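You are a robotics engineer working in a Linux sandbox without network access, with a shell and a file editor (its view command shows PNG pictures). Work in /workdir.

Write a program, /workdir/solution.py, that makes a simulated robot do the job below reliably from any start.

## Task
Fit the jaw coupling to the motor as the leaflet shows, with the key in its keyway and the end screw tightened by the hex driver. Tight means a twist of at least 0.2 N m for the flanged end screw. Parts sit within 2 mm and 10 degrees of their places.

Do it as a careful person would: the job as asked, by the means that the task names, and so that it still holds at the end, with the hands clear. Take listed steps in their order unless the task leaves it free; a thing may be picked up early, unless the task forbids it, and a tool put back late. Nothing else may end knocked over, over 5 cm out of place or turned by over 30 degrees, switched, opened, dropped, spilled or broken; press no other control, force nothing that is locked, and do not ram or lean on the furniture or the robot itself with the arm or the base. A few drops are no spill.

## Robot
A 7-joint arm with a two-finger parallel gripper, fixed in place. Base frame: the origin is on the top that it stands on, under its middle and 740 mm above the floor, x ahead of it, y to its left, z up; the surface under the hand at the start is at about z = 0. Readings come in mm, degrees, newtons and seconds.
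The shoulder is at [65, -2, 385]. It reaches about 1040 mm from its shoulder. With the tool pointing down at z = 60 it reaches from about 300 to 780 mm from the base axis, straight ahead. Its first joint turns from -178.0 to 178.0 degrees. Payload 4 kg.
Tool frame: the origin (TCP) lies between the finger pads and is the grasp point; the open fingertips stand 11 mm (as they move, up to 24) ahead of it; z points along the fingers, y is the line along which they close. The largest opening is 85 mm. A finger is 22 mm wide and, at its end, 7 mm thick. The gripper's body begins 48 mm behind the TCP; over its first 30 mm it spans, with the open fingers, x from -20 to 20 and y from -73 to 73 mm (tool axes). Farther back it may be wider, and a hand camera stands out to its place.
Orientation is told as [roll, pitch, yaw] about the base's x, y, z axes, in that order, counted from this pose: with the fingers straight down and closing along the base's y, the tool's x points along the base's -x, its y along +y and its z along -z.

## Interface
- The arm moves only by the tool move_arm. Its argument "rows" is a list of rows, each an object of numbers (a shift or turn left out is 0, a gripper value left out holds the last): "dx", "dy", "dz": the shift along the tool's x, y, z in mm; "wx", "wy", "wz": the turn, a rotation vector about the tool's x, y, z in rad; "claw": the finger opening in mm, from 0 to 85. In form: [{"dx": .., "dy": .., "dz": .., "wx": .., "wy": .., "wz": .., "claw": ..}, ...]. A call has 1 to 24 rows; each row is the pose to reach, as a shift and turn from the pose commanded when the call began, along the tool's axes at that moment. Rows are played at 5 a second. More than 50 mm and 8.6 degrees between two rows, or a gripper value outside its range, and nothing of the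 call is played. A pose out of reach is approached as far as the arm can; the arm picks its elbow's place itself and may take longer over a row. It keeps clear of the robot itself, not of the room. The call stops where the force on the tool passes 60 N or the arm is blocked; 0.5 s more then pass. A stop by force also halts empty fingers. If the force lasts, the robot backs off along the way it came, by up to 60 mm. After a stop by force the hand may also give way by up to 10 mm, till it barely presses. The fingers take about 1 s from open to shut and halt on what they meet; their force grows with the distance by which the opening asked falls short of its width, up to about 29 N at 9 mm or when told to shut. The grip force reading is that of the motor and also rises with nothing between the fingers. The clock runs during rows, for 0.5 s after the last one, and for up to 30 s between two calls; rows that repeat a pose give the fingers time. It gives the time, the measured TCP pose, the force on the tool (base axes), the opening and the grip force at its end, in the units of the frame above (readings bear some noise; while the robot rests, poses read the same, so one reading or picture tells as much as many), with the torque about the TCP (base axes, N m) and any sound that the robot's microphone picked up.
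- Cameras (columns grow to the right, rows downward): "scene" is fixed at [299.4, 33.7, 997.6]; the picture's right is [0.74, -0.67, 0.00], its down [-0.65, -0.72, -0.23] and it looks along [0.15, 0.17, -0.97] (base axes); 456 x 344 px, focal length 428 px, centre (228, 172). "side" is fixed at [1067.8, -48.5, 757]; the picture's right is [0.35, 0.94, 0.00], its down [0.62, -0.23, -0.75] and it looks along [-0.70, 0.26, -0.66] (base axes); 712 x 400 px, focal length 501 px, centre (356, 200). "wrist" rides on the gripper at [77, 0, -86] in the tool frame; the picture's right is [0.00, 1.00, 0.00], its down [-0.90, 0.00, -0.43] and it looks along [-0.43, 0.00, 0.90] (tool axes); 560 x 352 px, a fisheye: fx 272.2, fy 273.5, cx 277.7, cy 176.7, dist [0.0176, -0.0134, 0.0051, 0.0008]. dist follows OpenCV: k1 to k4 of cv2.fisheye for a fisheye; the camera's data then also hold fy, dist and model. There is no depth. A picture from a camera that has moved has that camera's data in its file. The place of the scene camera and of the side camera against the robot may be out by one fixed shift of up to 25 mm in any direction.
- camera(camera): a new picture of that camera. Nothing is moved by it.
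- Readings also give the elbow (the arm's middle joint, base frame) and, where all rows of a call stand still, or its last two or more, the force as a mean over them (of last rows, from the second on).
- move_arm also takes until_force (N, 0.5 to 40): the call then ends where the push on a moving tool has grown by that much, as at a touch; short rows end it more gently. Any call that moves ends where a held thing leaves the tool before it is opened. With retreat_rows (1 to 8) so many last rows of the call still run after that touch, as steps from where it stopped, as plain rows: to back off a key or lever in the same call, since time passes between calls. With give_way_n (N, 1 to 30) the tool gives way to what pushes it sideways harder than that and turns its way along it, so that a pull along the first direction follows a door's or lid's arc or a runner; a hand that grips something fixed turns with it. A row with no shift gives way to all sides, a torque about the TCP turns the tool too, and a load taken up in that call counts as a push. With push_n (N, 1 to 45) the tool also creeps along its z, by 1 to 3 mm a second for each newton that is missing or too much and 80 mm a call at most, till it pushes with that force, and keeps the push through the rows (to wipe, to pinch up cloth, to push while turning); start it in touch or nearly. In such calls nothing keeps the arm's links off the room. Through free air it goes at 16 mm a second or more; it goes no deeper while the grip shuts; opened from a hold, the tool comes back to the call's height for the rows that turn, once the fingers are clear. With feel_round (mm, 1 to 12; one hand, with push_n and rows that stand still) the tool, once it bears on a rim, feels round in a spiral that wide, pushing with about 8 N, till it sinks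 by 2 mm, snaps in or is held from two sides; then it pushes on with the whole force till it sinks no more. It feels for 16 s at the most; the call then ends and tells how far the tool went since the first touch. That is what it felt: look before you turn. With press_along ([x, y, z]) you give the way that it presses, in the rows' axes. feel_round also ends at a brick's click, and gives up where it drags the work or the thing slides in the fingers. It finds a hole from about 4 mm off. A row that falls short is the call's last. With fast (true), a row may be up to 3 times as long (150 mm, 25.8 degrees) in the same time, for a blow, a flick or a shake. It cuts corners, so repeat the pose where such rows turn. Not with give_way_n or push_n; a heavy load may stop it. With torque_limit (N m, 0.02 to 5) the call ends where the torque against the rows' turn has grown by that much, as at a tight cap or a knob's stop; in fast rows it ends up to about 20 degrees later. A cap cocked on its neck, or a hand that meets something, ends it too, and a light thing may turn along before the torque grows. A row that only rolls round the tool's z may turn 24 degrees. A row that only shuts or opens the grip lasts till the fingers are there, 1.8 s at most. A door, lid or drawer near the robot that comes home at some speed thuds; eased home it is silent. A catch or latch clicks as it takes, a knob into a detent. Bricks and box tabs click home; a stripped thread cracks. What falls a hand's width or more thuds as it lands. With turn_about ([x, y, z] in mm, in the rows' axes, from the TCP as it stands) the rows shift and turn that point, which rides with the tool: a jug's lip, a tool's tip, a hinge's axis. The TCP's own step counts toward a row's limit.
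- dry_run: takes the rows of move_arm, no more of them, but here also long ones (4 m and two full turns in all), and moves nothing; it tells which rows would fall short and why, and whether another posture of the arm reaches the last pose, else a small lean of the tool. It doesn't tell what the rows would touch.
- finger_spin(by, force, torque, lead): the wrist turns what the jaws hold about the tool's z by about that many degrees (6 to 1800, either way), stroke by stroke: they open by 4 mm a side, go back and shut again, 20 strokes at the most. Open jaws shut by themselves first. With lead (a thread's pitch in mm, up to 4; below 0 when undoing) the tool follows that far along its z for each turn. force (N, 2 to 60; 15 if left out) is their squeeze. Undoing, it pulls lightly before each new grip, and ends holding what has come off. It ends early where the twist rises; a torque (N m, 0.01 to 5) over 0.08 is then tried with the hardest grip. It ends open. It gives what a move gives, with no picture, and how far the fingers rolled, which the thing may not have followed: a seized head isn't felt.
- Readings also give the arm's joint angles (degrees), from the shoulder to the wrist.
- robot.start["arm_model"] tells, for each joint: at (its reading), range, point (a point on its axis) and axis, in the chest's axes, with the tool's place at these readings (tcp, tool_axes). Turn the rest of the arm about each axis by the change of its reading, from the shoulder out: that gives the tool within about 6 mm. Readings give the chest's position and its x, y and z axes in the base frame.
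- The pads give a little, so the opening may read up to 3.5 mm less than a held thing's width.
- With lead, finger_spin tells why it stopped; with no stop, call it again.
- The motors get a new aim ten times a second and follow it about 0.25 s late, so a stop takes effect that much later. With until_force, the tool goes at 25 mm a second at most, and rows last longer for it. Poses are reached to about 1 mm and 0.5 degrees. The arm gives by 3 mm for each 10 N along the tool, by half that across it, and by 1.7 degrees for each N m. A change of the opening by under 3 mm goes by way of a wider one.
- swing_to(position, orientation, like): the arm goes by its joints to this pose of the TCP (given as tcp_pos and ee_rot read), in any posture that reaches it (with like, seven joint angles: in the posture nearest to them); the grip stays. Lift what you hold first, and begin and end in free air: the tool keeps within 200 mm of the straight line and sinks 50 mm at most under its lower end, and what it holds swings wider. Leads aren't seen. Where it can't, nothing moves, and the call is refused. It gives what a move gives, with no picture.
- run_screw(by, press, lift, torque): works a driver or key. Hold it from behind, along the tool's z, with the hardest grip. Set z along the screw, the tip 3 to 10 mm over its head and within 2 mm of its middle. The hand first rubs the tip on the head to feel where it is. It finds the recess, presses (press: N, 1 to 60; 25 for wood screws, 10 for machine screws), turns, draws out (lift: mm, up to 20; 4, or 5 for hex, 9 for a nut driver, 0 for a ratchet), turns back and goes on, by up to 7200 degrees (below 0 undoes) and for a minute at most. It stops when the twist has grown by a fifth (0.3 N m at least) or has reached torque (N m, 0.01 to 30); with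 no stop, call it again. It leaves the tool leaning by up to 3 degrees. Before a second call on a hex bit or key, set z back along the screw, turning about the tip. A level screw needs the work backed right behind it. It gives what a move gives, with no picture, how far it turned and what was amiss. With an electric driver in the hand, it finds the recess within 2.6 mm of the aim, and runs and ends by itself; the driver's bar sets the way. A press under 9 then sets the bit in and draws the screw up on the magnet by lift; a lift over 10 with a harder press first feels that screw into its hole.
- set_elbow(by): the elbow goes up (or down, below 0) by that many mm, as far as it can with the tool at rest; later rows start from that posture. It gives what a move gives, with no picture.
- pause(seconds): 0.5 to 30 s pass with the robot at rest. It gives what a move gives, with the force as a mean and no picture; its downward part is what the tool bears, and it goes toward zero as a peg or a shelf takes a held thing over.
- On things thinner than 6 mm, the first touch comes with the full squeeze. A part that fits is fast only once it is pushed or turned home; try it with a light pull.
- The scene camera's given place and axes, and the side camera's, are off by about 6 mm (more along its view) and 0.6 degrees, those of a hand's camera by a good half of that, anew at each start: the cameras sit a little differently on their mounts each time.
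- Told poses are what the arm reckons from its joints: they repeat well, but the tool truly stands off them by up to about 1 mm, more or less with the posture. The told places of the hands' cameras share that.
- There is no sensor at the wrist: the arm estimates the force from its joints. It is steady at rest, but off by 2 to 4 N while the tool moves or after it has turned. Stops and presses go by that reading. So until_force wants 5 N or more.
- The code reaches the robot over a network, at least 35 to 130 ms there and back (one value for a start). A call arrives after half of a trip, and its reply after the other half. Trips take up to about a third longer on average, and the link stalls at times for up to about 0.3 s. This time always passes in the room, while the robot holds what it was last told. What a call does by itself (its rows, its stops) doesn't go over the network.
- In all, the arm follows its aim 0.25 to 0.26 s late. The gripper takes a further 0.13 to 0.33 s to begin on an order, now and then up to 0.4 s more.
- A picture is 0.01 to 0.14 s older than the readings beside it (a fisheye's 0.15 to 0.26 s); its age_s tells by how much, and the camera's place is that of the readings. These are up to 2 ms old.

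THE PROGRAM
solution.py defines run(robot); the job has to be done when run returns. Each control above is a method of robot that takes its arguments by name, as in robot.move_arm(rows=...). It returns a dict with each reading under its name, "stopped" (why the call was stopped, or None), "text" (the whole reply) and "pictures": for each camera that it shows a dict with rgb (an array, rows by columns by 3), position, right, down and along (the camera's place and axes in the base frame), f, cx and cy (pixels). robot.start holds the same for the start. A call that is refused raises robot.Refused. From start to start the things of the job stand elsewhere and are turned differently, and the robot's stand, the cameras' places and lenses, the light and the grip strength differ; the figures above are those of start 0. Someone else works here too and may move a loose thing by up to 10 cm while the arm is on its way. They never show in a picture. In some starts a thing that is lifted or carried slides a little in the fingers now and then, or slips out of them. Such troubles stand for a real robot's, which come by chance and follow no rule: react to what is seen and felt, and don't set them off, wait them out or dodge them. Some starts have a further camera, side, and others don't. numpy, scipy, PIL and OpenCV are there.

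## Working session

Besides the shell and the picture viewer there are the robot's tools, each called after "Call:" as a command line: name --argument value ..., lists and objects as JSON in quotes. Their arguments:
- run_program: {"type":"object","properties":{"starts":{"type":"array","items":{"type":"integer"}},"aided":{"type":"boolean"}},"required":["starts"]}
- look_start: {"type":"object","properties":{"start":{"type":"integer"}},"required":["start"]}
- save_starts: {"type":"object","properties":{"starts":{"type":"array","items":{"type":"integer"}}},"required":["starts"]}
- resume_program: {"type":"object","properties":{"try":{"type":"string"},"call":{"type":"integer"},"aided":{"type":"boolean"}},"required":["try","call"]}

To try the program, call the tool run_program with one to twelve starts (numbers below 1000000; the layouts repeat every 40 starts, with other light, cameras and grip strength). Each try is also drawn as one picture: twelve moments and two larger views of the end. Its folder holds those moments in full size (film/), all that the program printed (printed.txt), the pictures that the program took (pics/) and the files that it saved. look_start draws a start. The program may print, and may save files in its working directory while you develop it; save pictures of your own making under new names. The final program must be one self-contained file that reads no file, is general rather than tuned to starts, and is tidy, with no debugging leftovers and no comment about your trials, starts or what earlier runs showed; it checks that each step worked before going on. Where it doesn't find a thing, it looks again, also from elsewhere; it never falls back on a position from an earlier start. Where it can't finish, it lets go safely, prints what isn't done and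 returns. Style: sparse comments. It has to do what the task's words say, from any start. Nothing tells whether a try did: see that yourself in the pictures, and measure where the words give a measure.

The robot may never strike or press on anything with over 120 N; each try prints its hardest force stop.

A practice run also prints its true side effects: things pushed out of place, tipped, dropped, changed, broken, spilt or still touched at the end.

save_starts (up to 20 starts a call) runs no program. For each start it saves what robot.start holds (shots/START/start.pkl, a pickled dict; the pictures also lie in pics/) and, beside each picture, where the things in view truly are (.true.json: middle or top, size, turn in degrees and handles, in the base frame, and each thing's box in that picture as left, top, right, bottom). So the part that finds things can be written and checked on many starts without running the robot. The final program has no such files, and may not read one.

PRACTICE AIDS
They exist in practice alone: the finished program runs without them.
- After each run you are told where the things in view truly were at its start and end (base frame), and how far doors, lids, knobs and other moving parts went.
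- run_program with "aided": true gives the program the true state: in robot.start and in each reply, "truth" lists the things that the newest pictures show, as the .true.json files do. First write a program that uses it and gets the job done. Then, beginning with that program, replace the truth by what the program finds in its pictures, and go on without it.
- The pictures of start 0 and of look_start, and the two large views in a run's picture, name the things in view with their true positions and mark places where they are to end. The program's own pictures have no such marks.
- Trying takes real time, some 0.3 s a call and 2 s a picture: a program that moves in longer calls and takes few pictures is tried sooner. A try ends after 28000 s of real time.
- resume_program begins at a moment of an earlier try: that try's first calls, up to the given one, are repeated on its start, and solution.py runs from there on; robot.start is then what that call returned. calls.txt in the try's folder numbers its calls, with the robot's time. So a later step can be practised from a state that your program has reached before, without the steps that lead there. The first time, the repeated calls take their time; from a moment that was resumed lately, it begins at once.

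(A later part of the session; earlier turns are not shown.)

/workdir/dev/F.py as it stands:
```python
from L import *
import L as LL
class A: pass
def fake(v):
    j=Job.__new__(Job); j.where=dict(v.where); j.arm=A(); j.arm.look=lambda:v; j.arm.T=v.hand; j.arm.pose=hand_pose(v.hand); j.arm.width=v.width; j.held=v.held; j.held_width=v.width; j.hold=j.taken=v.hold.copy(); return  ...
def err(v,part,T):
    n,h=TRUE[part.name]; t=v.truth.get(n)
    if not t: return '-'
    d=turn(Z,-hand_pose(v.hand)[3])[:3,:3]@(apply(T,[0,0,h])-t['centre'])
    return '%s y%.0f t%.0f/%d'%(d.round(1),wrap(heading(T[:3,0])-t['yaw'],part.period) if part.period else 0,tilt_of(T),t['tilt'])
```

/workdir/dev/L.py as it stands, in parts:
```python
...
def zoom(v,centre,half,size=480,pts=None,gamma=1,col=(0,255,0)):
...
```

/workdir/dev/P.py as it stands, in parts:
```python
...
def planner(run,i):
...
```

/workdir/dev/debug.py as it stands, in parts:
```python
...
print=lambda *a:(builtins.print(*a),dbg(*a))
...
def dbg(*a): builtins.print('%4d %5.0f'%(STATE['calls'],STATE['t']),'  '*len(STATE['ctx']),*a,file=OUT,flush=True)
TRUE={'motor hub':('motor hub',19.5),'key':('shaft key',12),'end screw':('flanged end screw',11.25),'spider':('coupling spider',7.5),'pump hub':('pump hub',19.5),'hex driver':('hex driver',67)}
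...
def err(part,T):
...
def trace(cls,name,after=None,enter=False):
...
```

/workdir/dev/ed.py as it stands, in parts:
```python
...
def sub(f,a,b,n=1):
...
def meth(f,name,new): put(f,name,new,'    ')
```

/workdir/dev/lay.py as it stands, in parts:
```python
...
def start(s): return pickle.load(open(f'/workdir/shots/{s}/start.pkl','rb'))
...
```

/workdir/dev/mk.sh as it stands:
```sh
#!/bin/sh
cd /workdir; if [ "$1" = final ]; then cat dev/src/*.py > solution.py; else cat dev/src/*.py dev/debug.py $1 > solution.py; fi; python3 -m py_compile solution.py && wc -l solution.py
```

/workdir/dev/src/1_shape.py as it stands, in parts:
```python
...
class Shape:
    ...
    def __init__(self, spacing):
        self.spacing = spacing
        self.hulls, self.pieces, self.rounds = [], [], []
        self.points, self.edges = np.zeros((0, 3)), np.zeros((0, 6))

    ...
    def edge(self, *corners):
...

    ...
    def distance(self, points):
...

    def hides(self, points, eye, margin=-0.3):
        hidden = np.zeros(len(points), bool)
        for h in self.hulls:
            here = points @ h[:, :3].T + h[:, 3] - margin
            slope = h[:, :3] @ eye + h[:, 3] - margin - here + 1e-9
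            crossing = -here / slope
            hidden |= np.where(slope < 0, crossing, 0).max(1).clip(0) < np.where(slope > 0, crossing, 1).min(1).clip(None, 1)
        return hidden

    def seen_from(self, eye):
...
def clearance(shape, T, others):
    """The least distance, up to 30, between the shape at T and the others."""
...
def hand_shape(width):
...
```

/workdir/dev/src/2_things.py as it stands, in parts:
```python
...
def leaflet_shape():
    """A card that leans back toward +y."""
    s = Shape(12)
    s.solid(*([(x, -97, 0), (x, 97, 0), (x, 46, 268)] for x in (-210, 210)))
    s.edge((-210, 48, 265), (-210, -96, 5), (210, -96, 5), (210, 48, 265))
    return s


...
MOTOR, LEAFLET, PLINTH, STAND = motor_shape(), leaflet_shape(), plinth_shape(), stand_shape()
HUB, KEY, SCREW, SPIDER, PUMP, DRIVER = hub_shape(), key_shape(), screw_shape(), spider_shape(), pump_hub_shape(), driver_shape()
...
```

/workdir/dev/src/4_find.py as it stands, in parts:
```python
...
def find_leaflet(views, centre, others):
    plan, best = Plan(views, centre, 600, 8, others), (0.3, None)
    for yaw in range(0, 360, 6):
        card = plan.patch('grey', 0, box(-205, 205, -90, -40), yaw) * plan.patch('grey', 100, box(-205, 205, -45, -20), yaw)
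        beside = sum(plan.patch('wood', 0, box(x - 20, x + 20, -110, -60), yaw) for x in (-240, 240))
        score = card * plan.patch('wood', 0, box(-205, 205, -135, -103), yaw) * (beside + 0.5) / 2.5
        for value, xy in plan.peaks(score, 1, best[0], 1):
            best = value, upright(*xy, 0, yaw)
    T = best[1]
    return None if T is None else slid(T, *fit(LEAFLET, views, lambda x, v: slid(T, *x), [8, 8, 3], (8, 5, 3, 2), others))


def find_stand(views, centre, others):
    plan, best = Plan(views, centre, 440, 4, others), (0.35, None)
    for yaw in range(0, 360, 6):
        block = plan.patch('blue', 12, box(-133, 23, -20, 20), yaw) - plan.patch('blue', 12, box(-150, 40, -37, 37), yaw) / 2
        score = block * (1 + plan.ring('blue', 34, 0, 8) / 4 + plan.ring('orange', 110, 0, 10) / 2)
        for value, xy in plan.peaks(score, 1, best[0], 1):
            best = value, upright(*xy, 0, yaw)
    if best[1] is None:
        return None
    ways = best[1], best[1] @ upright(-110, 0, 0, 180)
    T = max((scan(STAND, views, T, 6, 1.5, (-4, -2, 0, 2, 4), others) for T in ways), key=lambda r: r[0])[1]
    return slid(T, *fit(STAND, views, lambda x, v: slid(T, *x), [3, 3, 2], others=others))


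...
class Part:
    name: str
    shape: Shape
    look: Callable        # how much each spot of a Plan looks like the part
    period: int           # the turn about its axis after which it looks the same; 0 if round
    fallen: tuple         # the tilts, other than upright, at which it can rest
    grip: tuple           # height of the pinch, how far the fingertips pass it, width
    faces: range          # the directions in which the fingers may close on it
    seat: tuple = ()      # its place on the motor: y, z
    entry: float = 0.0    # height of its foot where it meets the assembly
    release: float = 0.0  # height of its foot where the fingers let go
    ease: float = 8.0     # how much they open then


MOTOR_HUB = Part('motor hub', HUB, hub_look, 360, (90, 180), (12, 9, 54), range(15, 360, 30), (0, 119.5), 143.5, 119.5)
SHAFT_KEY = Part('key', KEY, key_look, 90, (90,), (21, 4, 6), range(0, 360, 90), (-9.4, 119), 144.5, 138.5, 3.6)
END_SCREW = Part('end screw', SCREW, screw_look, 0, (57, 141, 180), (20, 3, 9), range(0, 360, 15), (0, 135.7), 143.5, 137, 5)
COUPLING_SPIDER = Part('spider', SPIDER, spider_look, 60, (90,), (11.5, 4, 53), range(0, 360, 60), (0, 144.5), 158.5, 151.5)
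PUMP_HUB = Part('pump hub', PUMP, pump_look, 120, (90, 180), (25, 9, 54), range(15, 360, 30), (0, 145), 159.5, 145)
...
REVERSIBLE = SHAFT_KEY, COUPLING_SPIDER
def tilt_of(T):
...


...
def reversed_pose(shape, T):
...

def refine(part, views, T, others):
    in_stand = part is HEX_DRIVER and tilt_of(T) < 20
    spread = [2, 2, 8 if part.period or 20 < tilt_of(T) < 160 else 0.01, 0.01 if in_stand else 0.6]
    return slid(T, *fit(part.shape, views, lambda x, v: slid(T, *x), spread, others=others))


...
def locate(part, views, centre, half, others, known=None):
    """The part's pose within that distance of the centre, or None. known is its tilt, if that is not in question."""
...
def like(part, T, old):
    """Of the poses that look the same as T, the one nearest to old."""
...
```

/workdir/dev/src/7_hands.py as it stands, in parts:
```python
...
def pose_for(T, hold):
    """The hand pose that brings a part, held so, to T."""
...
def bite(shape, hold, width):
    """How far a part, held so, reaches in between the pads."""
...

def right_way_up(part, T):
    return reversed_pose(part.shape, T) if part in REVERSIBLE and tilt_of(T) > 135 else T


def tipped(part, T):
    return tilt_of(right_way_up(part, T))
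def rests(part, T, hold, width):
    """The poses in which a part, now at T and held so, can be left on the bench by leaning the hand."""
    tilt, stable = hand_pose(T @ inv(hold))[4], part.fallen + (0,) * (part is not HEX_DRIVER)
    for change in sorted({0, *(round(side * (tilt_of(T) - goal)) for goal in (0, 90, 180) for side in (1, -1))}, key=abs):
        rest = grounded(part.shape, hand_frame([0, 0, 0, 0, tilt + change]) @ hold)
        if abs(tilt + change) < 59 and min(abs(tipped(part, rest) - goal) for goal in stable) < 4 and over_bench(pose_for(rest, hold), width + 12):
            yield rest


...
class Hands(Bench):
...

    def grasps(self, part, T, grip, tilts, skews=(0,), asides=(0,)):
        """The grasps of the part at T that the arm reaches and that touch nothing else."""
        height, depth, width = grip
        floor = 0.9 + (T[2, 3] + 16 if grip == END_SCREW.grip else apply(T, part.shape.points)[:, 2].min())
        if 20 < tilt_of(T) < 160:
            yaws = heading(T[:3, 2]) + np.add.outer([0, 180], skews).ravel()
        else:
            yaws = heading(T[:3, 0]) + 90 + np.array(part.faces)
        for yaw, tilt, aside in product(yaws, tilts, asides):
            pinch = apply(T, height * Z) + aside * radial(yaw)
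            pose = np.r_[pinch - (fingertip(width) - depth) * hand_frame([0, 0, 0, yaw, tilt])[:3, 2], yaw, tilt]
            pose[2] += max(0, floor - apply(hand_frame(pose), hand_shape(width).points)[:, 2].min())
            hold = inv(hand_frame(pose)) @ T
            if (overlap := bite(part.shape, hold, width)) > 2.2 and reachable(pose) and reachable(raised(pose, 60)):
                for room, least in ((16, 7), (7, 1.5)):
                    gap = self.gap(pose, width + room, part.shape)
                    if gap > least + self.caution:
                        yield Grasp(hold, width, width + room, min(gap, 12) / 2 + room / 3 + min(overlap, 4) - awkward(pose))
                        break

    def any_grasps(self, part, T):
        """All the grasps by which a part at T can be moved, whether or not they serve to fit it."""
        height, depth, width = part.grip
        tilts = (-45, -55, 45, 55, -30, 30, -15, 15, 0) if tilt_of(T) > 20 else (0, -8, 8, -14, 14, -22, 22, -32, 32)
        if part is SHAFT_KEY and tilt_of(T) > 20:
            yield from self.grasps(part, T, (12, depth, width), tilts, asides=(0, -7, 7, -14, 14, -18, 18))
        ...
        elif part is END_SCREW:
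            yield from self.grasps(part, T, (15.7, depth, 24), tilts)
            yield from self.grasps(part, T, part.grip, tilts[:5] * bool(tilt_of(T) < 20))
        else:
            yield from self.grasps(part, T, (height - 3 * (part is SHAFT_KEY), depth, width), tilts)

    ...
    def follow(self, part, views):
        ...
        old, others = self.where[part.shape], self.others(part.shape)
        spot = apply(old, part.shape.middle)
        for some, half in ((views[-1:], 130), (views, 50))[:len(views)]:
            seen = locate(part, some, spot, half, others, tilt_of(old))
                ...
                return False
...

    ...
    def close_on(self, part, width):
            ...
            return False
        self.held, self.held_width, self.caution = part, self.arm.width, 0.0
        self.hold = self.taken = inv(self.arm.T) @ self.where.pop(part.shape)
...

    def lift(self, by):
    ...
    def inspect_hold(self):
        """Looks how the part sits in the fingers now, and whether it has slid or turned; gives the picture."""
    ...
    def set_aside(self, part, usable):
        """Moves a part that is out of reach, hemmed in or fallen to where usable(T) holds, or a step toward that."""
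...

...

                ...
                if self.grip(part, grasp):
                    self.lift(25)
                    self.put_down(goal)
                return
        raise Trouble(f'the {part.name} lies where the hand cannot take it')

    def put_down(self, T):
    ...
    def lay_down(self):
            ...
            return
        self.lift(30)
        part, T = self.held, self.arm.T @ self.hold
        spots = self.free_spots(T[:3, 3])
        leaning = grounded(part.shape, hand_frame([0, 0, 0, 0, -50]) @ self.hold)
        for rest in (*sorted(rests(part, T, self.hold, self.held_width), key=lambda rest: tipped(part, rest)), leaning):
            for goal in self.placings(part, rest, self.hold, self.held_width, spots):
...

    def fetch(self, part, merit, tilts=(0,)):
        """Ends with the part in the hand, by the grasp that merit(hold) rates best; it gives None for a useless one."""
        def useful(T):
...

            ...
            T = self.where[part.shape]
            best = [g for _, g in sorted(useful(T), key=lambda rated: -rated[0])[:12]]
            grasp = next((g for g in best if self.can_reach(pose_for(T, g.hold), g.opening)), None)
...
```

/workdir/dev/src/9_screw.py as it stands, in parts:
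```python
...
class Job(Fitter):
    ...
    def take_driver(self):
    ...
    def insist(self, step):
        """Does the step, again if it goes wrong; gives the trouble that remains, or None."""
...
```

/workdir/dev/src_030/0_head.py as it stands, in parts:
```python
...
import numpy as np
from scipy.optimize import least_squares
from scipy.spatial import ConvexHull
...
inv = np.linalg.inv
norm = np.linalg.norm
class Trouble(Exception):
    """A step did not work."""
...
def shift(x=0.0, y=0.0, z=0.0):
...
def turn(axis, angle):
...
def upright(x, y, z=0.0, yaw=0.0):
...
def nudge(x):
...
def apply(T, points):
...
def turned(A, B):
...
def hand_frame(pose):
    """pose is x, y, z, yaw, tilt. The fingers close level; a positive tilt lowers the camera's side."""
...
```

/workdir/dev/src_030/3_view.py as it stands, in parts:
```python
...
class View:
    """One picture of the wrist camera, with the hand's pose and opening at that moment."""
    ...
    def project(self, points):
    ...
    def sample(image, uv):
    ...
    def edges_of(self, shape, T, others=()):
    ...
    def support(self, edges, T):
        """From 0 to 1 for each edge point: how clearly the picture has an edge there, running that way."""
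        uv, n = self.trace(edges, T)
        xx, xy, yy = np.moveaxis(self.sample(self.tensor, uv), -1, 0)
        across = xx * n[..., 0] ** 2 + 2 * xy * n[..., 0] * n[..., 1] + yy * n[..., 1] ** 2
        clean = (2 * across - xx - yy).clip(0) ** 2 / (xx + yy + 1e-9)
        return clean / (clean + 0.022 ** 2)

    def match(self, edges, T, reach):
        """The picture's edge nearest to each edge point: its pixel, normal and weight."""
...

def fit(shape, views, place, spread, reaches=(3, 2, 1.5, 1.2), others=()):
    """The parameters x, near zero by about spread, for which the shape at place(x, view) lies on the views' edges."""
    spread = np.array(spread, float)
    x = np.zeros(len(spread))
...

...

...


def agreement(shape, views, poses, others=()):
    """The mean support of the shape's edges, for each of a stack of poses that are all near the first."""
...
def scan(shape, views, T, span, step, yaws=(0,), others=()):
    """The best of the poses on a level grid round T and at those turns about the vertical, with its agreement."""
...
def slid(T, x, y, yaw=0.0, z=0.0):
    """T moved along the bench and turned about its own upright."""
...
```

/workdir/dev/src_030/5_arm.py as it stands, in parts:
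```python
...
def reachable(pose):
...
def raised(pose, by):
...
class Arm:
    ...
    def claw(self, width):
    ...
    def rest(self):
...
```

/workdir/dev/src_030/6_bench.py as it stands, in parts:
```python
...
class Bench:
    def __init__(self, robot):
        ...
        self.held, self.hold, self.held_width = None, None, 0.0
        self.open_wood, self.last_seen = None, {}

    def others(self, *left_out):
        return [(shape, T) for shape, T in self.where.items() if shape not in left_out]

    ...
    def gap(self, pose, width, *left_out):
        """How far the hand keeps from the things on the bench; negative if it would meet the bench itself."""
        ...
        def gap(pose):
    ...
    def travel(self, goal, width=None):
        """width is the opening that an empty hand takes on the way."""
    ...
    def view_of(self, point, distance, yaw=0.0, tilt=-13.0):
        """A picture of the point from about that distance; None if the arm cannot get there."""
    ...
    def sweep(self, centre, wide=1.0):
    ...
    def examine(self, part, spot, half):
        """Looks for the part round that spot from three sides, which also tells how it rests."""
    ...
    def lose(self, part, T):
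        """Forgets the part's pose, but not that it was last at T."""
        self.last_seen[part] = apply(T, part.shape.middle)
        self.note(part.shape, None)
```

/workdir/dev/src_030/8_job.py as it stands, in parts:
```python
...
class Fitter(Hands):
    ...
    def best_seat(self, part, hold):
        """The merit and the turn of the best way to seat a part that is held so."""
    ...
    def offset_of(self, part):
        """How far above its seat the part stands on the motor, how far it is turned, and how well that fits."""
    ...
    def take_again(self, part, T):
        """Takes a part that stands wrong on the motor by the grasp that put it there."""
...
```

```bash
cd /workdir/dev; python3 - <<'E'
from ed import *
sub('2_things',"[(x, -97, 0), (x, 97, 0), (x, 46, 268)] for x in (-210, 210)","[(x, -100, 0), (x, 97, 0), (x, 45, 270)] for x in (-215, 215)")
sub('2_things',"s.edge((-210, 48, 265), (-210, -96, 5), (210, -96, 5), (210, 48, 265))","s.edge((-210, 48, 265), (-210, -96, 5), (210, -96, 5), (210, 48, 265))\n    s.skin = 8")
sub('1_shape',"        self.spacing = spacing\n","        self.spacing, self.skin = spacing, 0.3\n")
sub('1_shape',"def hides(self, points, eye, margin=-0.3):","def hides(self, points, eye):")
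sub('1_shape',"here = points @ h[:, :3].T + h[:, 3] - margin","here = points @ h[:, :3].T + h[:, 3] + self.skin")
sub('1_shape',"slope = h[:, :3] @ eye + h[:, 3] - margin - here + 1e-9","slope = h[:, :3] @ eye + h[:, 3] + self.skin - here + 1e-9")
sub('4_find',"""    T = best[1]
    return None if T is None else slid(T, *fit(LEAFLET, views, lambda x, v: slid(T, *x), [8, 8, 3], (8, 5, 3, 2), others))
""","""    if best[1] is None:
        return None
    T = scan(LEAFLET, views, best[1], 16, 2, (0, -1.5, 1.5, -3, 3, -4.5, 4.5), others)[1]
    return slid(T, *fit(LEAFLET, views, lambda x, v: slid(T, *x), [4, 4, 2], (5, 3, 2), others))
""")
sub('3_view','''        uv, n = self.trace(edges, T)
        xx, xy, yy = np.moveaxis(self.sample(self.tensor, uv), -1, 0)
        across''','''        uv, n = self.trace(edges, T)
        return self.clarity(self.sample(self.tensor, uv), n)

    @staticmethod
    def clarity(tensor, n):
        xx, xy, yy = np.moveaxis(tensor, -1, 0)
        across''')
sub('3_view','''

def fit(shape''','''
    def novelty(self, before, points):
        """From 0 to 1 for each pixel: how much it has changed since a view of those points from nearly the same place."""
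        warp = np.linalg.lstsq(np.c_[before.project(points), np.ones(len(points))], self.project(points), rcond=None)[0]
        old, near = cv2.warpAffine(before.planes, warp.T, self.light.shape[::-1]), np.ones((3, 3))
        beyond = np.maximum(self.planes - cv2.dilate(old, near), cv2.erode(old, near) - self.planes).clip(0)
        changed = ((norm(beyond, axis=2) / self.light - 0.02) / 0.06).clip(0, 1)
        return cv2.dilate(changed, np.ones((5, 5))) * self.clear


def fit(shape''')
sub('0_head',"from scipy.optimize","from scipy.ndimage import uniform_filter\nfrom scipy.optimize")
open('src/4_find.py','a').write('''

# ---------------------------------------------------------------- finding a part that has fallen on the motor

def directions(step, most=180):
    """Pairs of tilt and heading that lie about that many degrees apart."""
    return [(tilt, yaw) for tilt in range(0, most + 1, step)
            for yaw in np.linspace(0, 360, int(360 / step * np.sin(np.radians(tilt))) + 1, endpoint=False)]


def block(centre, step, *counts):
    return centre + step * np.stack(np.meshgrid(*(np.arange(-n, n + 1) for n in counts), indexing='ij'), -1)


def changed_spots(shape, views, news, motor, former):
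    """Where about the motor the views agree that something of the shape's size has changed, other than at its former place."""
    grid = block(apply(motor, 108 * Z), 3, 42, 42, 35)
    shown = np.sort([View.sample(new, v.project(grid)) for v, new in zip(views, news)], axis=0)[-3:].prod(0)
    shown[MOTOR.distance(apply(inv(motor), grid.reshape(-1, 3))).reshape(shown.shape) < -1] = 0
    size = np.ptp(shape.points, axis=0).prod() ** (1 / 3)
    score = uniform_filter(shown, round(size / 3), mode='constant') * (norm(grid - former, axis=-1) > 20 + size)
    for _ in range(3):
        if score.max() > 0.15:
            spot = grid[np.unravel_index(score.argmax(), score.shape)]
            score[norm(grid - spot, axis=-1) < 15 + size / 2] = 0
            yield spot


def vote(part, views, news, spot):
    """The poses near the spot, at any tilt, in which the part's edges meet the most new edges of the views."""
    shape, step, slack = part.shape, 1.5, 10
    reach = int(norm(shape.points - shape.middle, axis=1).max() / step) + 2
    grid = block(spot, step, *[reach + slack] * 3)
    ways = np.array([(turn(Z, yaw) @ turn(Y, tilt))[:3, 2] for tilt, yaw in directions(22, 90)])
    evidence = np.zeros((len(ways), *grid.shape[:3]), np.float32)
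    for v, new in zip(views, news):
        uv = v.project(grid)
        for volume, normal in zip(evidence, v.trace(np.c_[0 * ways, ways], shift(*spot))[1]):
            volume += View.sample(cv2.dilate(v.clarity(v.tensor, np.float32(normal)) * new, np.ones((3, 3))), uv) / len(views)
    found, n = [], 2 * slack + 1
    for tilt, spin in product(range(0, 181, 10), range(0, min(part.period, 120) or 1, 10)):
        lean = turn(Y, tilt) @ turn(Z, spin) @ shift(*-shape.middle)
        edges = shape.seen_from(apply(inv(lean), 200 * Z))
        some = edges[::len(edges) // 70 + 1]
        for T in (turn(Z, yaw) @ lean for t, yaw in directions(10, 90 if part in REVERSIBLE else 180) if t == tilt):
            cells = (apply(T, some[:, :3]) / step).round().astype(int) + reach
            kinds = abs(some[:, 3:] @ T[:3, :3].T @ ways.T).argmax(1)
            total = sum(evidence[k, x:x + n, y:y + n, z:z + n] for k, (x, y, z) in zip(kinds, cells))
            offset = step * (np.array(np.unravel_index(total.argmax(), total.shape)) - slack)
            found.append(((total.max() / len(some) - 0.25) * len(edges), shift(*spot + offset) @ T))
    return [T for _, T in sorted(found, key=lambda f: -f[0])[:12]]


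def settle(part, views, T, others):
    """T fitted to the views, free to move and turn in every way."""
    def place(x, v):
        return T @ shift(*part.shape.middle) @ nudge(x) @ shift(*-part.shape.middle)

    return place(fit(part.shape, views, place, [2, 2, 2, 6, 6, 6 if part.period else 0.01], (4, 3, 2, 1.5, 1.2), others), None)


def rummage(part, views, before, motor, former, others):
    """The pose of a part that has come to rest anyhow on or against the motor since the views before, or None."""
    news = [v.novelty(old, apply(motor, MOTOR.edges[:, :3])) for v, old in zip(views, before)]

    def worth(T):
        seen = [(v, new, e) for v, new in zip(views, news) if len(e := v.edges_of(part.shape, T, others))]
        return sum((v.support(e, T) * View.sample(new, v.trace(e, T)[0]) - 0.25).sum() for v, new, e in seen) / len(views)

    poses = [motor @ upright(0, *part.seat, spin) for spin in range(0, 360, part.period or 360)]
    poses += [T for spot in changed_spots(part.shape, views, news, motor, former) for T in vote(part, views, news, spot)]
    T = max((settle(part, views, T, others) for T in poses), key=worth)
    if part is MOTOR_HUB:
        T = max((T @ turn(Z, spin) for spin in (0, 120, 240)), key=worth)
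    return right_way_up(part, T) if worth(T) > 0.02 * len(part.shape.edges) else None
''')
s=open('src/7_hands.py').read()
blk='''def right_way_up(part, T):
    return reversed_pose(part.shape, T) if part in REVERSIBLE and tilt_of(T) > 135 else T


'''
assert blk in s; open('src/7_hands.py','w').write(s.replace(blk,''))
sub('4_find',"def refine(",blk+"def refine(")

sub('6_bench',"        self.open_wood, self.last_seen = None, {}\n","        self.open_wood, self.last_seen = None, {}\n        self.before = {}     # for the part that is to be fitted: views of the motor without it, and its place then\n        self.astray = None   # a part that does not rest on the bench alone\n")
meth('6_bench','search','''
    def round_motor(self):
        return [self.view_of(apply(self.where[MOTOR], 135 * Z), 190, yaw, 12) for yaw in (-130, -45, 45, 130)]

    def examine_motor(self, part):
        """Looks whether the part has fallen on the motor or against it."""
        if part in self.before:
            before, former = self.before[part]
            pairs = [pair for pair in zip(self.round_motor(), before) if all(pair)]
            if len(pairs) > 1 and (T := rummage(part, *zip(*pairs), self.where[MOTOR], former, self.others())) is not None:
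                self.where[part.shape], self.astray = T, part
        return part.shape in self.where

    def search(self, part):
        """Looks round where the part last was, then on the motor, then over the whole bench."""
        if part in self.last_seen and (self.examine(part, self.last_seen[part], 160) or self.examine_motor(part)):
            return
        centre = self.where[MOTOR][:3, 3]
        for wide, half in ((1.0, 440), (1.7, 620)):
            T = locate(part, self.sweep(centre, wide), centre, half, self.others())
            if T is not None and self.examine(part, apply(T, part.shape.middle), 70):
                return
        raise Trouble(f'the {part.name} is not to be seen')
''')
sub('6_bench',"        self.last_seen[part] = apply(T, part.shape.middle)\n","        self.last_seen[part], self.astray = apply(T, part.shape.middle), None\n")
sub('7_hands',"""        spot = apply(old, part.shape.middle)
""","""        if part is self.astray:
            T = self.where[part.shape] = refine(part, views, old, others)
            return agreement(part.shape, views[-1:], T[None], others)[0] > 0.25
        spot = apply(old, part.shape.middle)
""")
sub('7_hands',"self.held, self.held_width, self.caution = part, self.arm.width, 0.0","self.held, self.held_width, self.caution, self.astray = part, self.arm.width, 0.0, None")
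sub('7_hands',"""    for change in sorted(""","""    slack = 22 if width > 40 else 4
    for change in sorted(""")
sub('7_hands',"for goal in stable) < 4 and","for goal in stable) < slack and")
sub('7_hands',"""            if (overlap := bite(part.shape, hold, width)) > 2.2 and reachable(pose) and reachable(raised(pose, 60)):
                for room""","""            overlap = bite(part.shape, hold, width)
            if overlap > 2.2 and reachable(pose) and reachable(raised(pose, 60)) and self.closes(part, T, pose, width):
                for room""")
sub('7_hands','''    def grasps(self''','''    def closes(self, part, T, pose, width):
        """Whether the fingers, closing at that pose, meet nothing before they have the part at that width."""
        return clearance(hand_shape(width + 3), hand_frame(pose), [(part.shape, T)]) > 0 and self.gap(pose, width, part.shape) > 0.2

    def grasps(self''')
sub('7_hands',"floor = 0.9 + (T[2, 3] + 16 if grip == END_SCREW.grip else apply(T, part.shape.points)[:, 2].min())","floor = 0.9 + (T[2, 3] + 16 if grip == END_SCREW.grip and tilt_of(T) < 20 else apply(T, part.shape.points)[:, 2].min())")
sub('7_hands',"""            yield from self.grasps(part, T, part.grip, tilts[:5] * bool(tilt_of(T) < 20))
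""","""            if tilt_of(T) < 20:
                yield from self.grasps(part, T, part.grip, tilts[:5])
            elif part is self.astray:
                for grip in (part.grip, (5, depth, 6)):
                    yield from self.grasps(part, T, grip, tilts, asides=(0, -5, 5, -10, 10))
""")
sub('7_hands',"""                    self.lift(25)
                    self.put_down(goal)
                return
""","""                    self.lift(30)
                    self.put_down(goal)
                return
        self.lose(part, T)
""")
sub('7_hands',"            best = [g for _, g in sorted(useful(T), key=lambda rated: -rated[0])[:12]]","            best = [] if part is self.astray else [g for _, g in sorted(useful(T), key=lambda rated: -rated[0])[:12]]")
meth('8_job','mount','''
    def in_seat(self, part):
        """Whether a part that was found on the motor has fallen into its very place, which is then noted."""
        seat = self.where[MOTOR] @ upright(0, *part.seat)
        T = like(part, self.where[part.shape], seat)
        off = T[:3, 3] - seat[:3, 3]
        if norm(off[:2]) < 1.5 and abs(off[2]) < part.play and turned(T, seat) < (2.5 if part is MOTOR_HUB else 6):
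            self.where[part.shape], self.astray = seat, None
        return part is not self.astray

    def mount(self, part):
        if not self.held:
            if part.shape not in self.where:
                self.search(part)
            if part is self.astray and self.in_seat(part):
                return
            if part not in self.before:
                self.before = {part: (self.round_motor(), apply(self.where[part.shape], part.shape.middle))}
            self.fetch(part, lambda hold: self.best_seat(part, hold)[0])
        self.lift(40)
        self.inspect_hold()
        self.insert(part)
        above, askew, match = self.offset_of(part)
        if above > part.play or abs(askew) > 2.5 or match < 0.3:
            self.take_again(part, slid(self.where[part.shape], 0, 0, askew, above))
            raise Trouble(f'the {part.name} is not in its place')
''')
sub('4_find',"    ease: float = 8.0     # how much they open then\n","    ease: float = 8.0     # how much they open then\n    play: float = 1.5     # how far above its seat it may stand\n")
sub('4_find',"138.5, 3.6)","138.5, 3.6, 4)"); sub('4_find',"137, 5)","137, 5, 4)")
open('debug.py','a').write('''trace(Job,'examine_motor',lambda s,r,p:'#%d %s %s true %s'%(len(LOG)-1,r,err(p,s.where.get(p.shape)),[(apply(inv(s.where[MOTOR]),t['centre']).round(),t['tilt']) for k,t in STATE['truth'].items() if k==TRUE[p.name][0]]))
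trace(Job,'in_seat',lambda s,r,p:r); trace(Job,'round_motor',lambda s,r:'#%d %s'%(len(LOG)-1,[int(bool(v)) for v in r]))
''')
E
cat > x_drop.py <<'E'

def _run(robot):
    import zlib
    job=Job(robot); rng=np.random.default_rng(zlib.crc32(np.asarray(robot.start['pictures']['wrist']['rgb']).tobytes()))
    job.insist(job.survey)
    for part in (MOTOR_HUB,SHAFT_KEY,END_SCREW,COUPLING_SPIDER,PUMP_HUB):
        left=[DROPS.get(part.name,0)]
        def insert(part):
            if left[0]<=0: return Job.insert(job,part)
            left[0]-=1; spin=job.best_seat(part,job.hold)[1]
            h=rng.choice([4,30,30,45]); off=rng.normal(size=2)*{4:0.7,30:rng.choice([1.5,8]),45:14}[h]
            job.travel(pose_for(job.where[MOTOR]@upright(off[0],off[1]+part.seat[0],part.entry+h,spin),job.hold))
            dbg('DROP',part.name,h,off); job.arm.claw(min(job.arm.width+14,85)); job.arm.rest(); job.held=None; job.lose(part,job.arm.T@job.hold)
            raise Trouble('dropped')
        job.insert=insert
        if job.insist(partial(job.mount,part)): dbg('GAVE UP',part.name); return
DROPS={'motor hub':1,'key':1,'end screw':1,'spider':2,'pump hub':2}
E
./mk.sh x_drop.py; cat > /tmp/a.py <<'E'
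import sys; sys.path.insert(0,'/workdir/dev')
from P import *
run='030_start9'; L_=log(run); idx=[k for k,e in enumerate(L_) if e['ctx'][-1:]==['examine:spider']][:3]
vs=[V(run,k) for k in idx]; M=vs[0].where[MOTOR]
import copy
old=[]
for v in vs:
    o=copy.copy(v); o.planes=v.planes.copy(); o.planes[cv2.dilate(v.colours['red'],np.ones((3,3)))>0.3]=[150,0,0]; old.append(o)
t=time.time(); T=rummage(COUPLING_SPIDER,vs,old,M,np.zeros(3),oth(vs[0],SPIDER)); print(time.time()-t, err(vs[1],COUPLING_SPIDER,T))
j,v=planner(run,idx[-1]); j.where[SPIDER]=T; j.astray=COUPLING_SPIDER; j.set_aside(COUPLING_SPIDER,lambda g:True)
for run,i,p in (('030_start9',20,END_SCREW),('030_start9',20,PUMP_HUB),('030_start9',20,COUPLING_SPIDER),('030_start9',20,SHAFT_KEY)):
    j,v=planner(run,i); j.astray=None; j.fetch(p,lambda hold:j.best_seat(p,hold)[0])
j.take_driver()
E
timeout 300 python3 -u /tmp/a.py
```

```text
1881 solution.py
6.179875373840332 [-0.1 -0.2 -0.6] y0 t3/0
 grasp [660. -24.  28.  33.   0.] 53 69 7.4
 put [645.  -8.  29.   8.  -3.] [700.06 -89.4    0.73] 2.0
 grasp [365. -24.  42. -21.   0.] 9 25 21.0
 grasp [794.  -9.  36.   8. -22.] 54 70 16.3
 put [642.  -8.  36.   8. -22.] [700.05 -89.2    0.  ] 0.0
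 grasp [646.  -8.  37. -22.   0.] 54 70 15.6
 grasp [651. -17.  29. -27.   0.] 53 69 7.4
 grasp [534. -34.  42. -93.   0.] 6 13 21.0
 grasp [329. -51. 120.   6.   0.] 23 39 94.7cat: x_drop.py: No such file or directory
```

```bash
cd /workdir/dev; ./mk.sh /workdir/dev/x_drop.py
```

```text
1898 solution.py
```

Call:
run_program --starts '[14,15,16,17,18,19]' --aided true

```text
start 14: the program ran to its end; ended at 1140 s after 920 calls; force stops 0; side effects: none; picture: runs/031_start14/film.png
truly, at the start (base frame, mm): motor hub middle [559.0, 79.0, 20.0], turned -16.0 degrees; shaft key middle [498.0, -5.0, 12.0], turned 58.0 degrees; coupling spider middle [693.0, 271.0, 8.0], turned 79.0 degrees; pump hub middle [637.0, 396.0, 20.0], turned -43.0 degrees; flanged end screw middle [301.0, 77.0, 11.0], turned -157.0 degrees; hex driver middle [293.0, 149.0, 71.0], turned -131.0 degrees; parts block middle [330.0, 190.0, 17.0], turned -131.0 degrees; leaflet middle [759.0, -40.0, 133.0], turned -140.0 degrees
truly, at the end (base frame, mm): motor hub middle [502.0, 205.0, 139.0], turned -135.0 degrees; shaft key middle [496.0, 211.0, 131.0], turned 41.0 degrees; coupling spider middle [693.0, 271.0, 8.0], turned 79.0 degrees; pump hub middle [637.0, 396.0, 20.0], turned -43.0 degrees; flanged end screw middle [503.0, 207.0, 151.0], turned -93.0 degrees; hex driver middle [293.0, 149.0, 71.0], turned -131.0 degrees; parts block middle [330.0, 190.0, 17.0], turned -131.0 degrees; leaflet middle [759.0, -40.0, 133.0], turned -140.0 degrees
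Trouble: dropped.
Trouble: dropped.
Trouble: the key could not be picked up.
Trouble: dropped.
Trouble: the end screw lies where the hand cannot take it.
Trouble: the end screw lies where the hand cannot take it.
Trouble: the end screw lies where the hand cannot take it.
Trouble: the end screw lies where the hand cannot take it.
Trouble: the end screw lies where the hand cannot take it.

start 15: the program ran to its end; ended at 1792 s after 1175 calls; force stops 2, the hardest at 74 N; side effects: none; picture: runs/031_start15/film.png
truly, at the start (base frame, mm): motor hub middle [824.0, 3.0, 20.0], turned 73.0 degrees; shaft key middle [526.0, 169.0, 12.0], turned 20.0 degrees; coupling spider middle [585.0, -114.0, 8.0], turned -158.0 degrees; pump hub middle [582.0, 158.0, 20.0], turned -177.0 degrees; flanged end screw middle [330.0, 151.0, 11.0], turned -149.0 degrees
truly, at the end (base frame, mm): motor hub middle [500.0, 40.0, 139.0], turned 179.0 degrees; shaft key middle [515.0, 40.0, 156.0], turned -12.0 degrees; coupling spider middle [592.0, -169.0, 8.0], turned -154.0 degrees; pump hub middle [582.0, 158.0, 20.0], turned -177.0 degrees; flanged end screw middle [330.0, 151.0, 11.0], turned -149.0 degrees; hex driver middle [231.0, -42.0, 71.0], turned 157.0 degrees; parts block middle [282.0, -63.0, 17.0], turned 157.0 degrees; leaflet middle [585.0, -294.0, 133.0], turned -174.0 degrees
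Trouble: the motor hub slipped out of the fingers.
Trouble: the motor hub could not be picked up.
Trouble: the motor hub could not be picked up.
Trouble: the motor hub could not be picked up.
Trouble: dropped.
Trouble: the key lies where the hand cannot take it.
Trouble: the key lies where the hand cannot take it.
Trouble: the key lies where the hand cannot take it.
Trouble: the arm does not get to its goal.
Trouble: the key lies where the hand cannot take it.

start 16: the program ran to its end; ended at 786 s after 542 calls; force stops 0; side effects: none; picture: runs/031_start16/film.png
truly, at the start (base frame, mm): motor hub middle [620.0, 374.0, 20.0], turned -23.0 degrees; shaft key middle [442.0, 130.0, 12.0], turned 58.0 degrees; coupling spider middle [667.0, 279.0, 8.0], turned -76.0 degrees; pump hub middle [781.0, 250.0, 20.0], turned 146.0 degrees; flanged end screw middle [583.0, -14.0, 11.0], turned -151.0 degrees; hex driver middle [377.0, 179.0, 71.0], turned -135.0 degrees; parts block middle [416.0, 218.0, 17.0], turned -135.0 degrees
truly, at the end (base frame, mm): motor hub middle [573.0, 205.0, 139.0], turned -135.0 degrees; coupling spider middle [667.0, 279.0, 8.0], turned -76.0 degrees; pump hub middle [781.0, 250.0, 20.0], turned 146.0 degrees; flanged end screw middle [633.0, -31.0, 11.0], turned 172.0 degrees; leaflet middle [803.0, -69.0, 133.0], turned -149.0 degrees; hex driver middle [377.0, 179.0, 71.0], turned -135.0 degrees; parts block middle [416.0, 218.0, 17.0], turned -135.0 degrees; lid middle [530.0, -431.0, 153.0], turned -120.0 degrees; penetrating oil can middle [530.0, -431.0, 81.0], turned -120.0 degrees
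Trouble: dropped.
Trouble: the motor hub slipped out of the fingers.
Trouble: the key slipped out of the fingers.
Trouble: the end screw slipped out of the fingers.
Trouble: the end screw lies where the hand cannot take it.
Trouble: the end screw lies where the hand cannot take it.
Trouble: the end screw lies where the hand cannot take it.
Trouble: the end screw lies where the hand cannot take it.
Trouble: the end screw lies where the hand cannot take it.

start 17: the program ran to its end; ended at 592 s after 432 calls; force stops 0; side effects: none; picture: runs/031_start17/film.png
truly, at the start (base frame, mm): motor hub middle [13.0, 331.0, 20.0], turned -96.0 degrees; coupling spider middle [172.0, 523.0, 8.0], turned 97.0 degrees; pump hub middle [342.0, 376.0, 20.0], turned 161.0 degrees; flanged end screw middle [72.0, 265.0, 11.0], turned 85.0 degrees; leaflet middle [549.0, 316.0, 133.0], turned -95.0 degrees; hex driver middle [217.0, 93.0, 71.0], turned -103.0 degrees; parts block middle [230.0, 147.0, 17.0], turned -103.0 degrees
truly, at the end (base frame, mm): motor hub middle [210.0, 400.0, 139.0], turned -90.0 degrees; shaft key middle [199.0, 400.0, 152.0], turned 0.0 degrees; coupling spider middle [172.0, 523.0, 8.0], turned 97.0 degrees; pump hub middle [342.0, 376.0, 20.0], turned 161.0 degrees; flanged end screw middle [72.0, 265.0, 11.0], turned 85.0 degrees; hex driver middle [217.0, 93.0, 71.0], turned -103.0 degrees; parts block middle [230.0, 147.0, 17.0], turned -103.0 degrees; leaflet middle [549.0, 316.0, 133.0], turned -95.0 degrees
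Trouble: dropped.
Trouble: dropped.
Trouble: the key lies where the hand cannot take it.
Trouble: the key lies where the hand cannot take it.
Trouble: the key lies where the hand cannot take it.
Trouble: the key lies where the hand cannot take it.
Trouble: the key lies where the hand cannot take it.

start 18: the program ran to its end; ended at 529 s after 402 calls; force stops 0; side effects: none; picture: runs/031_start18/film.png
truly, at the start (base frame, mm): motor hub middle [367.0, 240.0, 20.0], turned -62.0 degrees; coupling spider middle [413.0, 13.0, 8.0], turned 127.0 degrees; pump hub middle [501.0, 399.0, 20.0], turned -87.0 degrees; flanged end screw middle [687.0, 417.0, 11.0], turned -117.0 degrees
truly, at the end (base frame, mm): motor hub middle [523.0, 255.0, 139.0], turned 45.0 degrees; shaft key middle [518.0, 259.0, 150.0], turned -46.0 degrees; coupling spider middle [413.0, 13.0, 8.0], turned 127.0 degrees; pump hub middle [501.0, 399.0, 20.0], turned -87.0 degrees; flanged end screw middle [687.0, 417.0, 11.0], turned -117.0 degrees; hex driver middle [716.0, 479.0, 71.0], turned 42.0 degrees; parts block middle [675.0, 442.0, 17.0], turned 42.0 degrees; leaflet middle [234.0, 418.0, 133.0], turned 42.0 degrees
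Trouble: dropped.
Trouble: dropped.
Trouble: the key lies where the hand cannot take it.
Trouble: the key lies where the hand cannot take it.
Trouble: the key lies where the hand cannot take it.
Trouble: the key lies where the hand cannot take it.
Trouble: the key lies where the hand cannot take it.

start 19: the program ran to its end; ended at 393 s after 256 calls; force stops 0; side effects: none; picture: runs/031_start19/film.png
truly, at the start (base frame, mm): motor hub middle [414.0, 41.0, 20.0], turned -70.0 degrees; shaft key middle [684.0, 84.0, 12.0], turned 134.0 degrees; coupling spider middle [421.0, 136.0, 8.0], turned 173.0 degrees; pump hub middle [346.0, 174.0, 20.0], turned 173.0 degrees; flanged end screw middle [794.0, 160.0, 11.0], turned -48.0 degrees; leaflet middle [673.0, 353.0, 133.0], turned 19.0 degrees; hex driver middle [863.0, 37.0, 71.0], turned -14.0 degrees; parts block middle [809.0, 50.0, 17.0], turned -14.0 degrees
truly, at the end (base frame, mm): motor hub middle [797.0, 255.0, 28.0], turned -152.0 degrees; shaft key middle [684.0, 84.0, 12.0], turned 134.0 degrees; coupling spider middle [421.0, 136.0, 8.0], turned 173.0 degrees; pump hub middle [346.0, 174.0, 20.0], turned 173.0 degrees; flanged end screw middle [794.0, 160.0, 11.0], turned -48.0 degrees; leaflet middle [672.0, 355.0, 133.0], turned 18.0 degrees; hex driver middle [863.0, 37.0, 71.0], turned -14.0 degrees; parts block middle [809.0, 50.0, 17.0], turned -14.0 degrees
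Trouble: dropped.
Trouble: the motor hub lies where the hand cannot take it.
Trouble: the motor hub lies where the hand cannot take it.
Trouble: the motor hub lies where the hand cannot take it.
Trouble: the motor hub lies where the hand cannot take it.
Trouble: the motor hub lies where the hand cannot take it.
```

```bash
cd /workdir/dev; for s in 14 15 16 17 18 19; do echo "== $s"; grep "DROP\|examine_motor\|in_seat\|STOP\|Error" ../runs/031_start$s/dbg.txt | sed 's/  */ /g; s/stopped in row.*measured one//; s/array//' | cut -c1-125 | awk '{k=$0; sub(/^ *[0-9]+ [0-9]+ /,"",k); sub(/#[0-9]+/,"",k); if (n[substr(k,1,22)]++<4) print}' | head -9; done
cat > /tmp/a.py <<'E'
import sys; sys.path.insert(0,'/workdir/dev')
from P import *
rows=[]
for s,part in ((14,END_SCREW),(15,SHAFT_KEY),(16,END_SCREW),(17,SHAFT_KEY),(18,SHAFT_KEY)):
    run=f'031_start{s}'; L_=log(run); idx=[k for k,e in enumerate(L_) if any(c.startswith('examine_motor') for c in e['ctx'])][-4:]
    if not idx: continue
    vs=[V(run,k) for k in idx]; M=vs[0].where[MOTOR]
    rows.append(np.hstack([zoom(v,apply(M,148*Z),55,250) for v in vs]))
cv2.imwrite('/tmp/a.png',np.vstack(rows))
E
python3 /tmp/a.py
```

```text
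== 14
 98 138 DROP motor hub 4 [-1.65 0.02]
 131 183 <examine_motor #28 True err[-1. 0.5 -0. ] yaw0 tilt 0/0 true [(([ 0., 1., 139.]), 0)]
 131 183 <in_seat True
 169 248 DROP key 45 [29.39 1.31]
 803 992 DROP end screw 30 [-5.55 8.21]
 828 1020 <examine_motor #153 True err[-0.7 -1. 0.4] yaw0 tilt 60/57 true [(([ -2., 0., 151.]), 57)]
 828 1020 <in_seat False
 851 1050 <examine_motor #158 True err[-0.7 -0.9 -0.1] yaw0 tilt 55/57 true [(([ -2., 0., 151.]), 57)]
 851 1050 <in_seat False
== 15
 133 174 STOP move_arm  [516.6, 38.8, 220.1] [-0.6, -3.8, -2.7] 0.0
 164 213 <examine_motor #32 False - true [(([-195., 201., 27.]), 90)]
 928 1428 DROP key 45 [-14.97 8.99]
 960 1467 <examine_motor #219 True err[ 0.4 -1.3 -0.7] yaw3 tilt 2/0 true [(([-16., -1., 156.]), 0)]
 960 1467 <in_seat False
 993 1516 <examine_motor #227 True err[-0. -1.1 -1.2] yaw1 tilt 0/0 true [(([-16., -1., 156.]), 0)]
1026 1569 <examine_motor #235 True err[ -55.1 10.5 -127.2] yaw13 tilt 41/0 true [(([-16., -1., 156.]), 0)]
1057 1616 <examine_motor #242 True err[ -53.4 -58.3 -162.2] yaw18 tilt 10/0 true [(([-16., -1., 156.]), 0)]
1057 1616 <in_seat False
== 16
 94 126 DROP motor hub 30 [ 0.97 -0.62]
 126 163 <examine_motor #28 False - true [(([170., 91., 28.]), 90)]
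 236 325 STOP move_arm  [494.6, 36.0, 71.3] [-0.1, -0.6, -1.8] 0.0
 383 514 STOP move_arm  [513.1, 176.0, 219.9] [-0.8, 1.7, 1.9] 0.0
 476 622 STOP move_arm  [589.0, 65.1, 219.7] [0.0, 5.9, 1.9] 0.0
== 17
 140 184 DROP motor hub 30 [0.02 0.87]
 172 225 <examine_motor #36 True err[-0.2 -0. 0.4] yaw0 tilt 0/0 true [(([ -0., 0., 139.]), 0)]
 172 225 <in_seat False
 276 364 DROP key 4 [0.27 0.56]
 308 404 <examine_motor #63 True err[ 0.2 -0.1 0.6] yaw5 tilt 8/10 true [(([ -0., -11., 152.]), 10)]
 308 404 <in_seat False
 339 451 <examine_motor #70 True err[-0.1 -0.1 1. ] yaw6 tilt 9/10 true [(([ -0., -11., 152.]), 10)]
 339 451 <in_seat False
 370 498 <examine_motor #77 True err[ 0.3 -0.2 0.6] yaw0 tilt 10/10 true [(([ -0., -11., 152.]), 10)]
== 18
 113 154 DROP motor hub 30 [-3.15 1.84]
 246 306 DROP key 30 [-1.42 7.3 ]
 278 345 <examine_motor #57 True err[ 0.3 0.8 -0.1] yaw-1 tilt 44/48 true [(([ -1., 6., 150.]), 48)]
 278 345 <in_seat False
 309 391 <examine_motor #64 True err[0.4 0.6 0.5] yaw-2 tilt 46/48 true [(([ -1., 6., 150.]), 48)]
 309 391 <in_seat False
 340 437 <examine_motor #71 True err[0.8 0.4 0.4] yaw2 tilt 47/48 true [(([ -1., 6., 150.]), 48)]
 340 437 <in_seat False
 371 483 <examine_motor #78 True err[ 0.4 0.6 -0.1] yaw1 tilt 43/48 true [(([ -1., 6., 150.]), 48)]
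== 19
 94 130 DROP motor hub 45 [13.42 11.12]
 126 170 <examine_motor #28 True err[-178.6 -168.9 55.6] yaw-162 tilt 84/90 true [(([247., 144., 28.]), 90)]
 126 170 <in_seat False
 160 230 <examine_motor #36 False - true [(([247., 144., 28.]), 90)]
```

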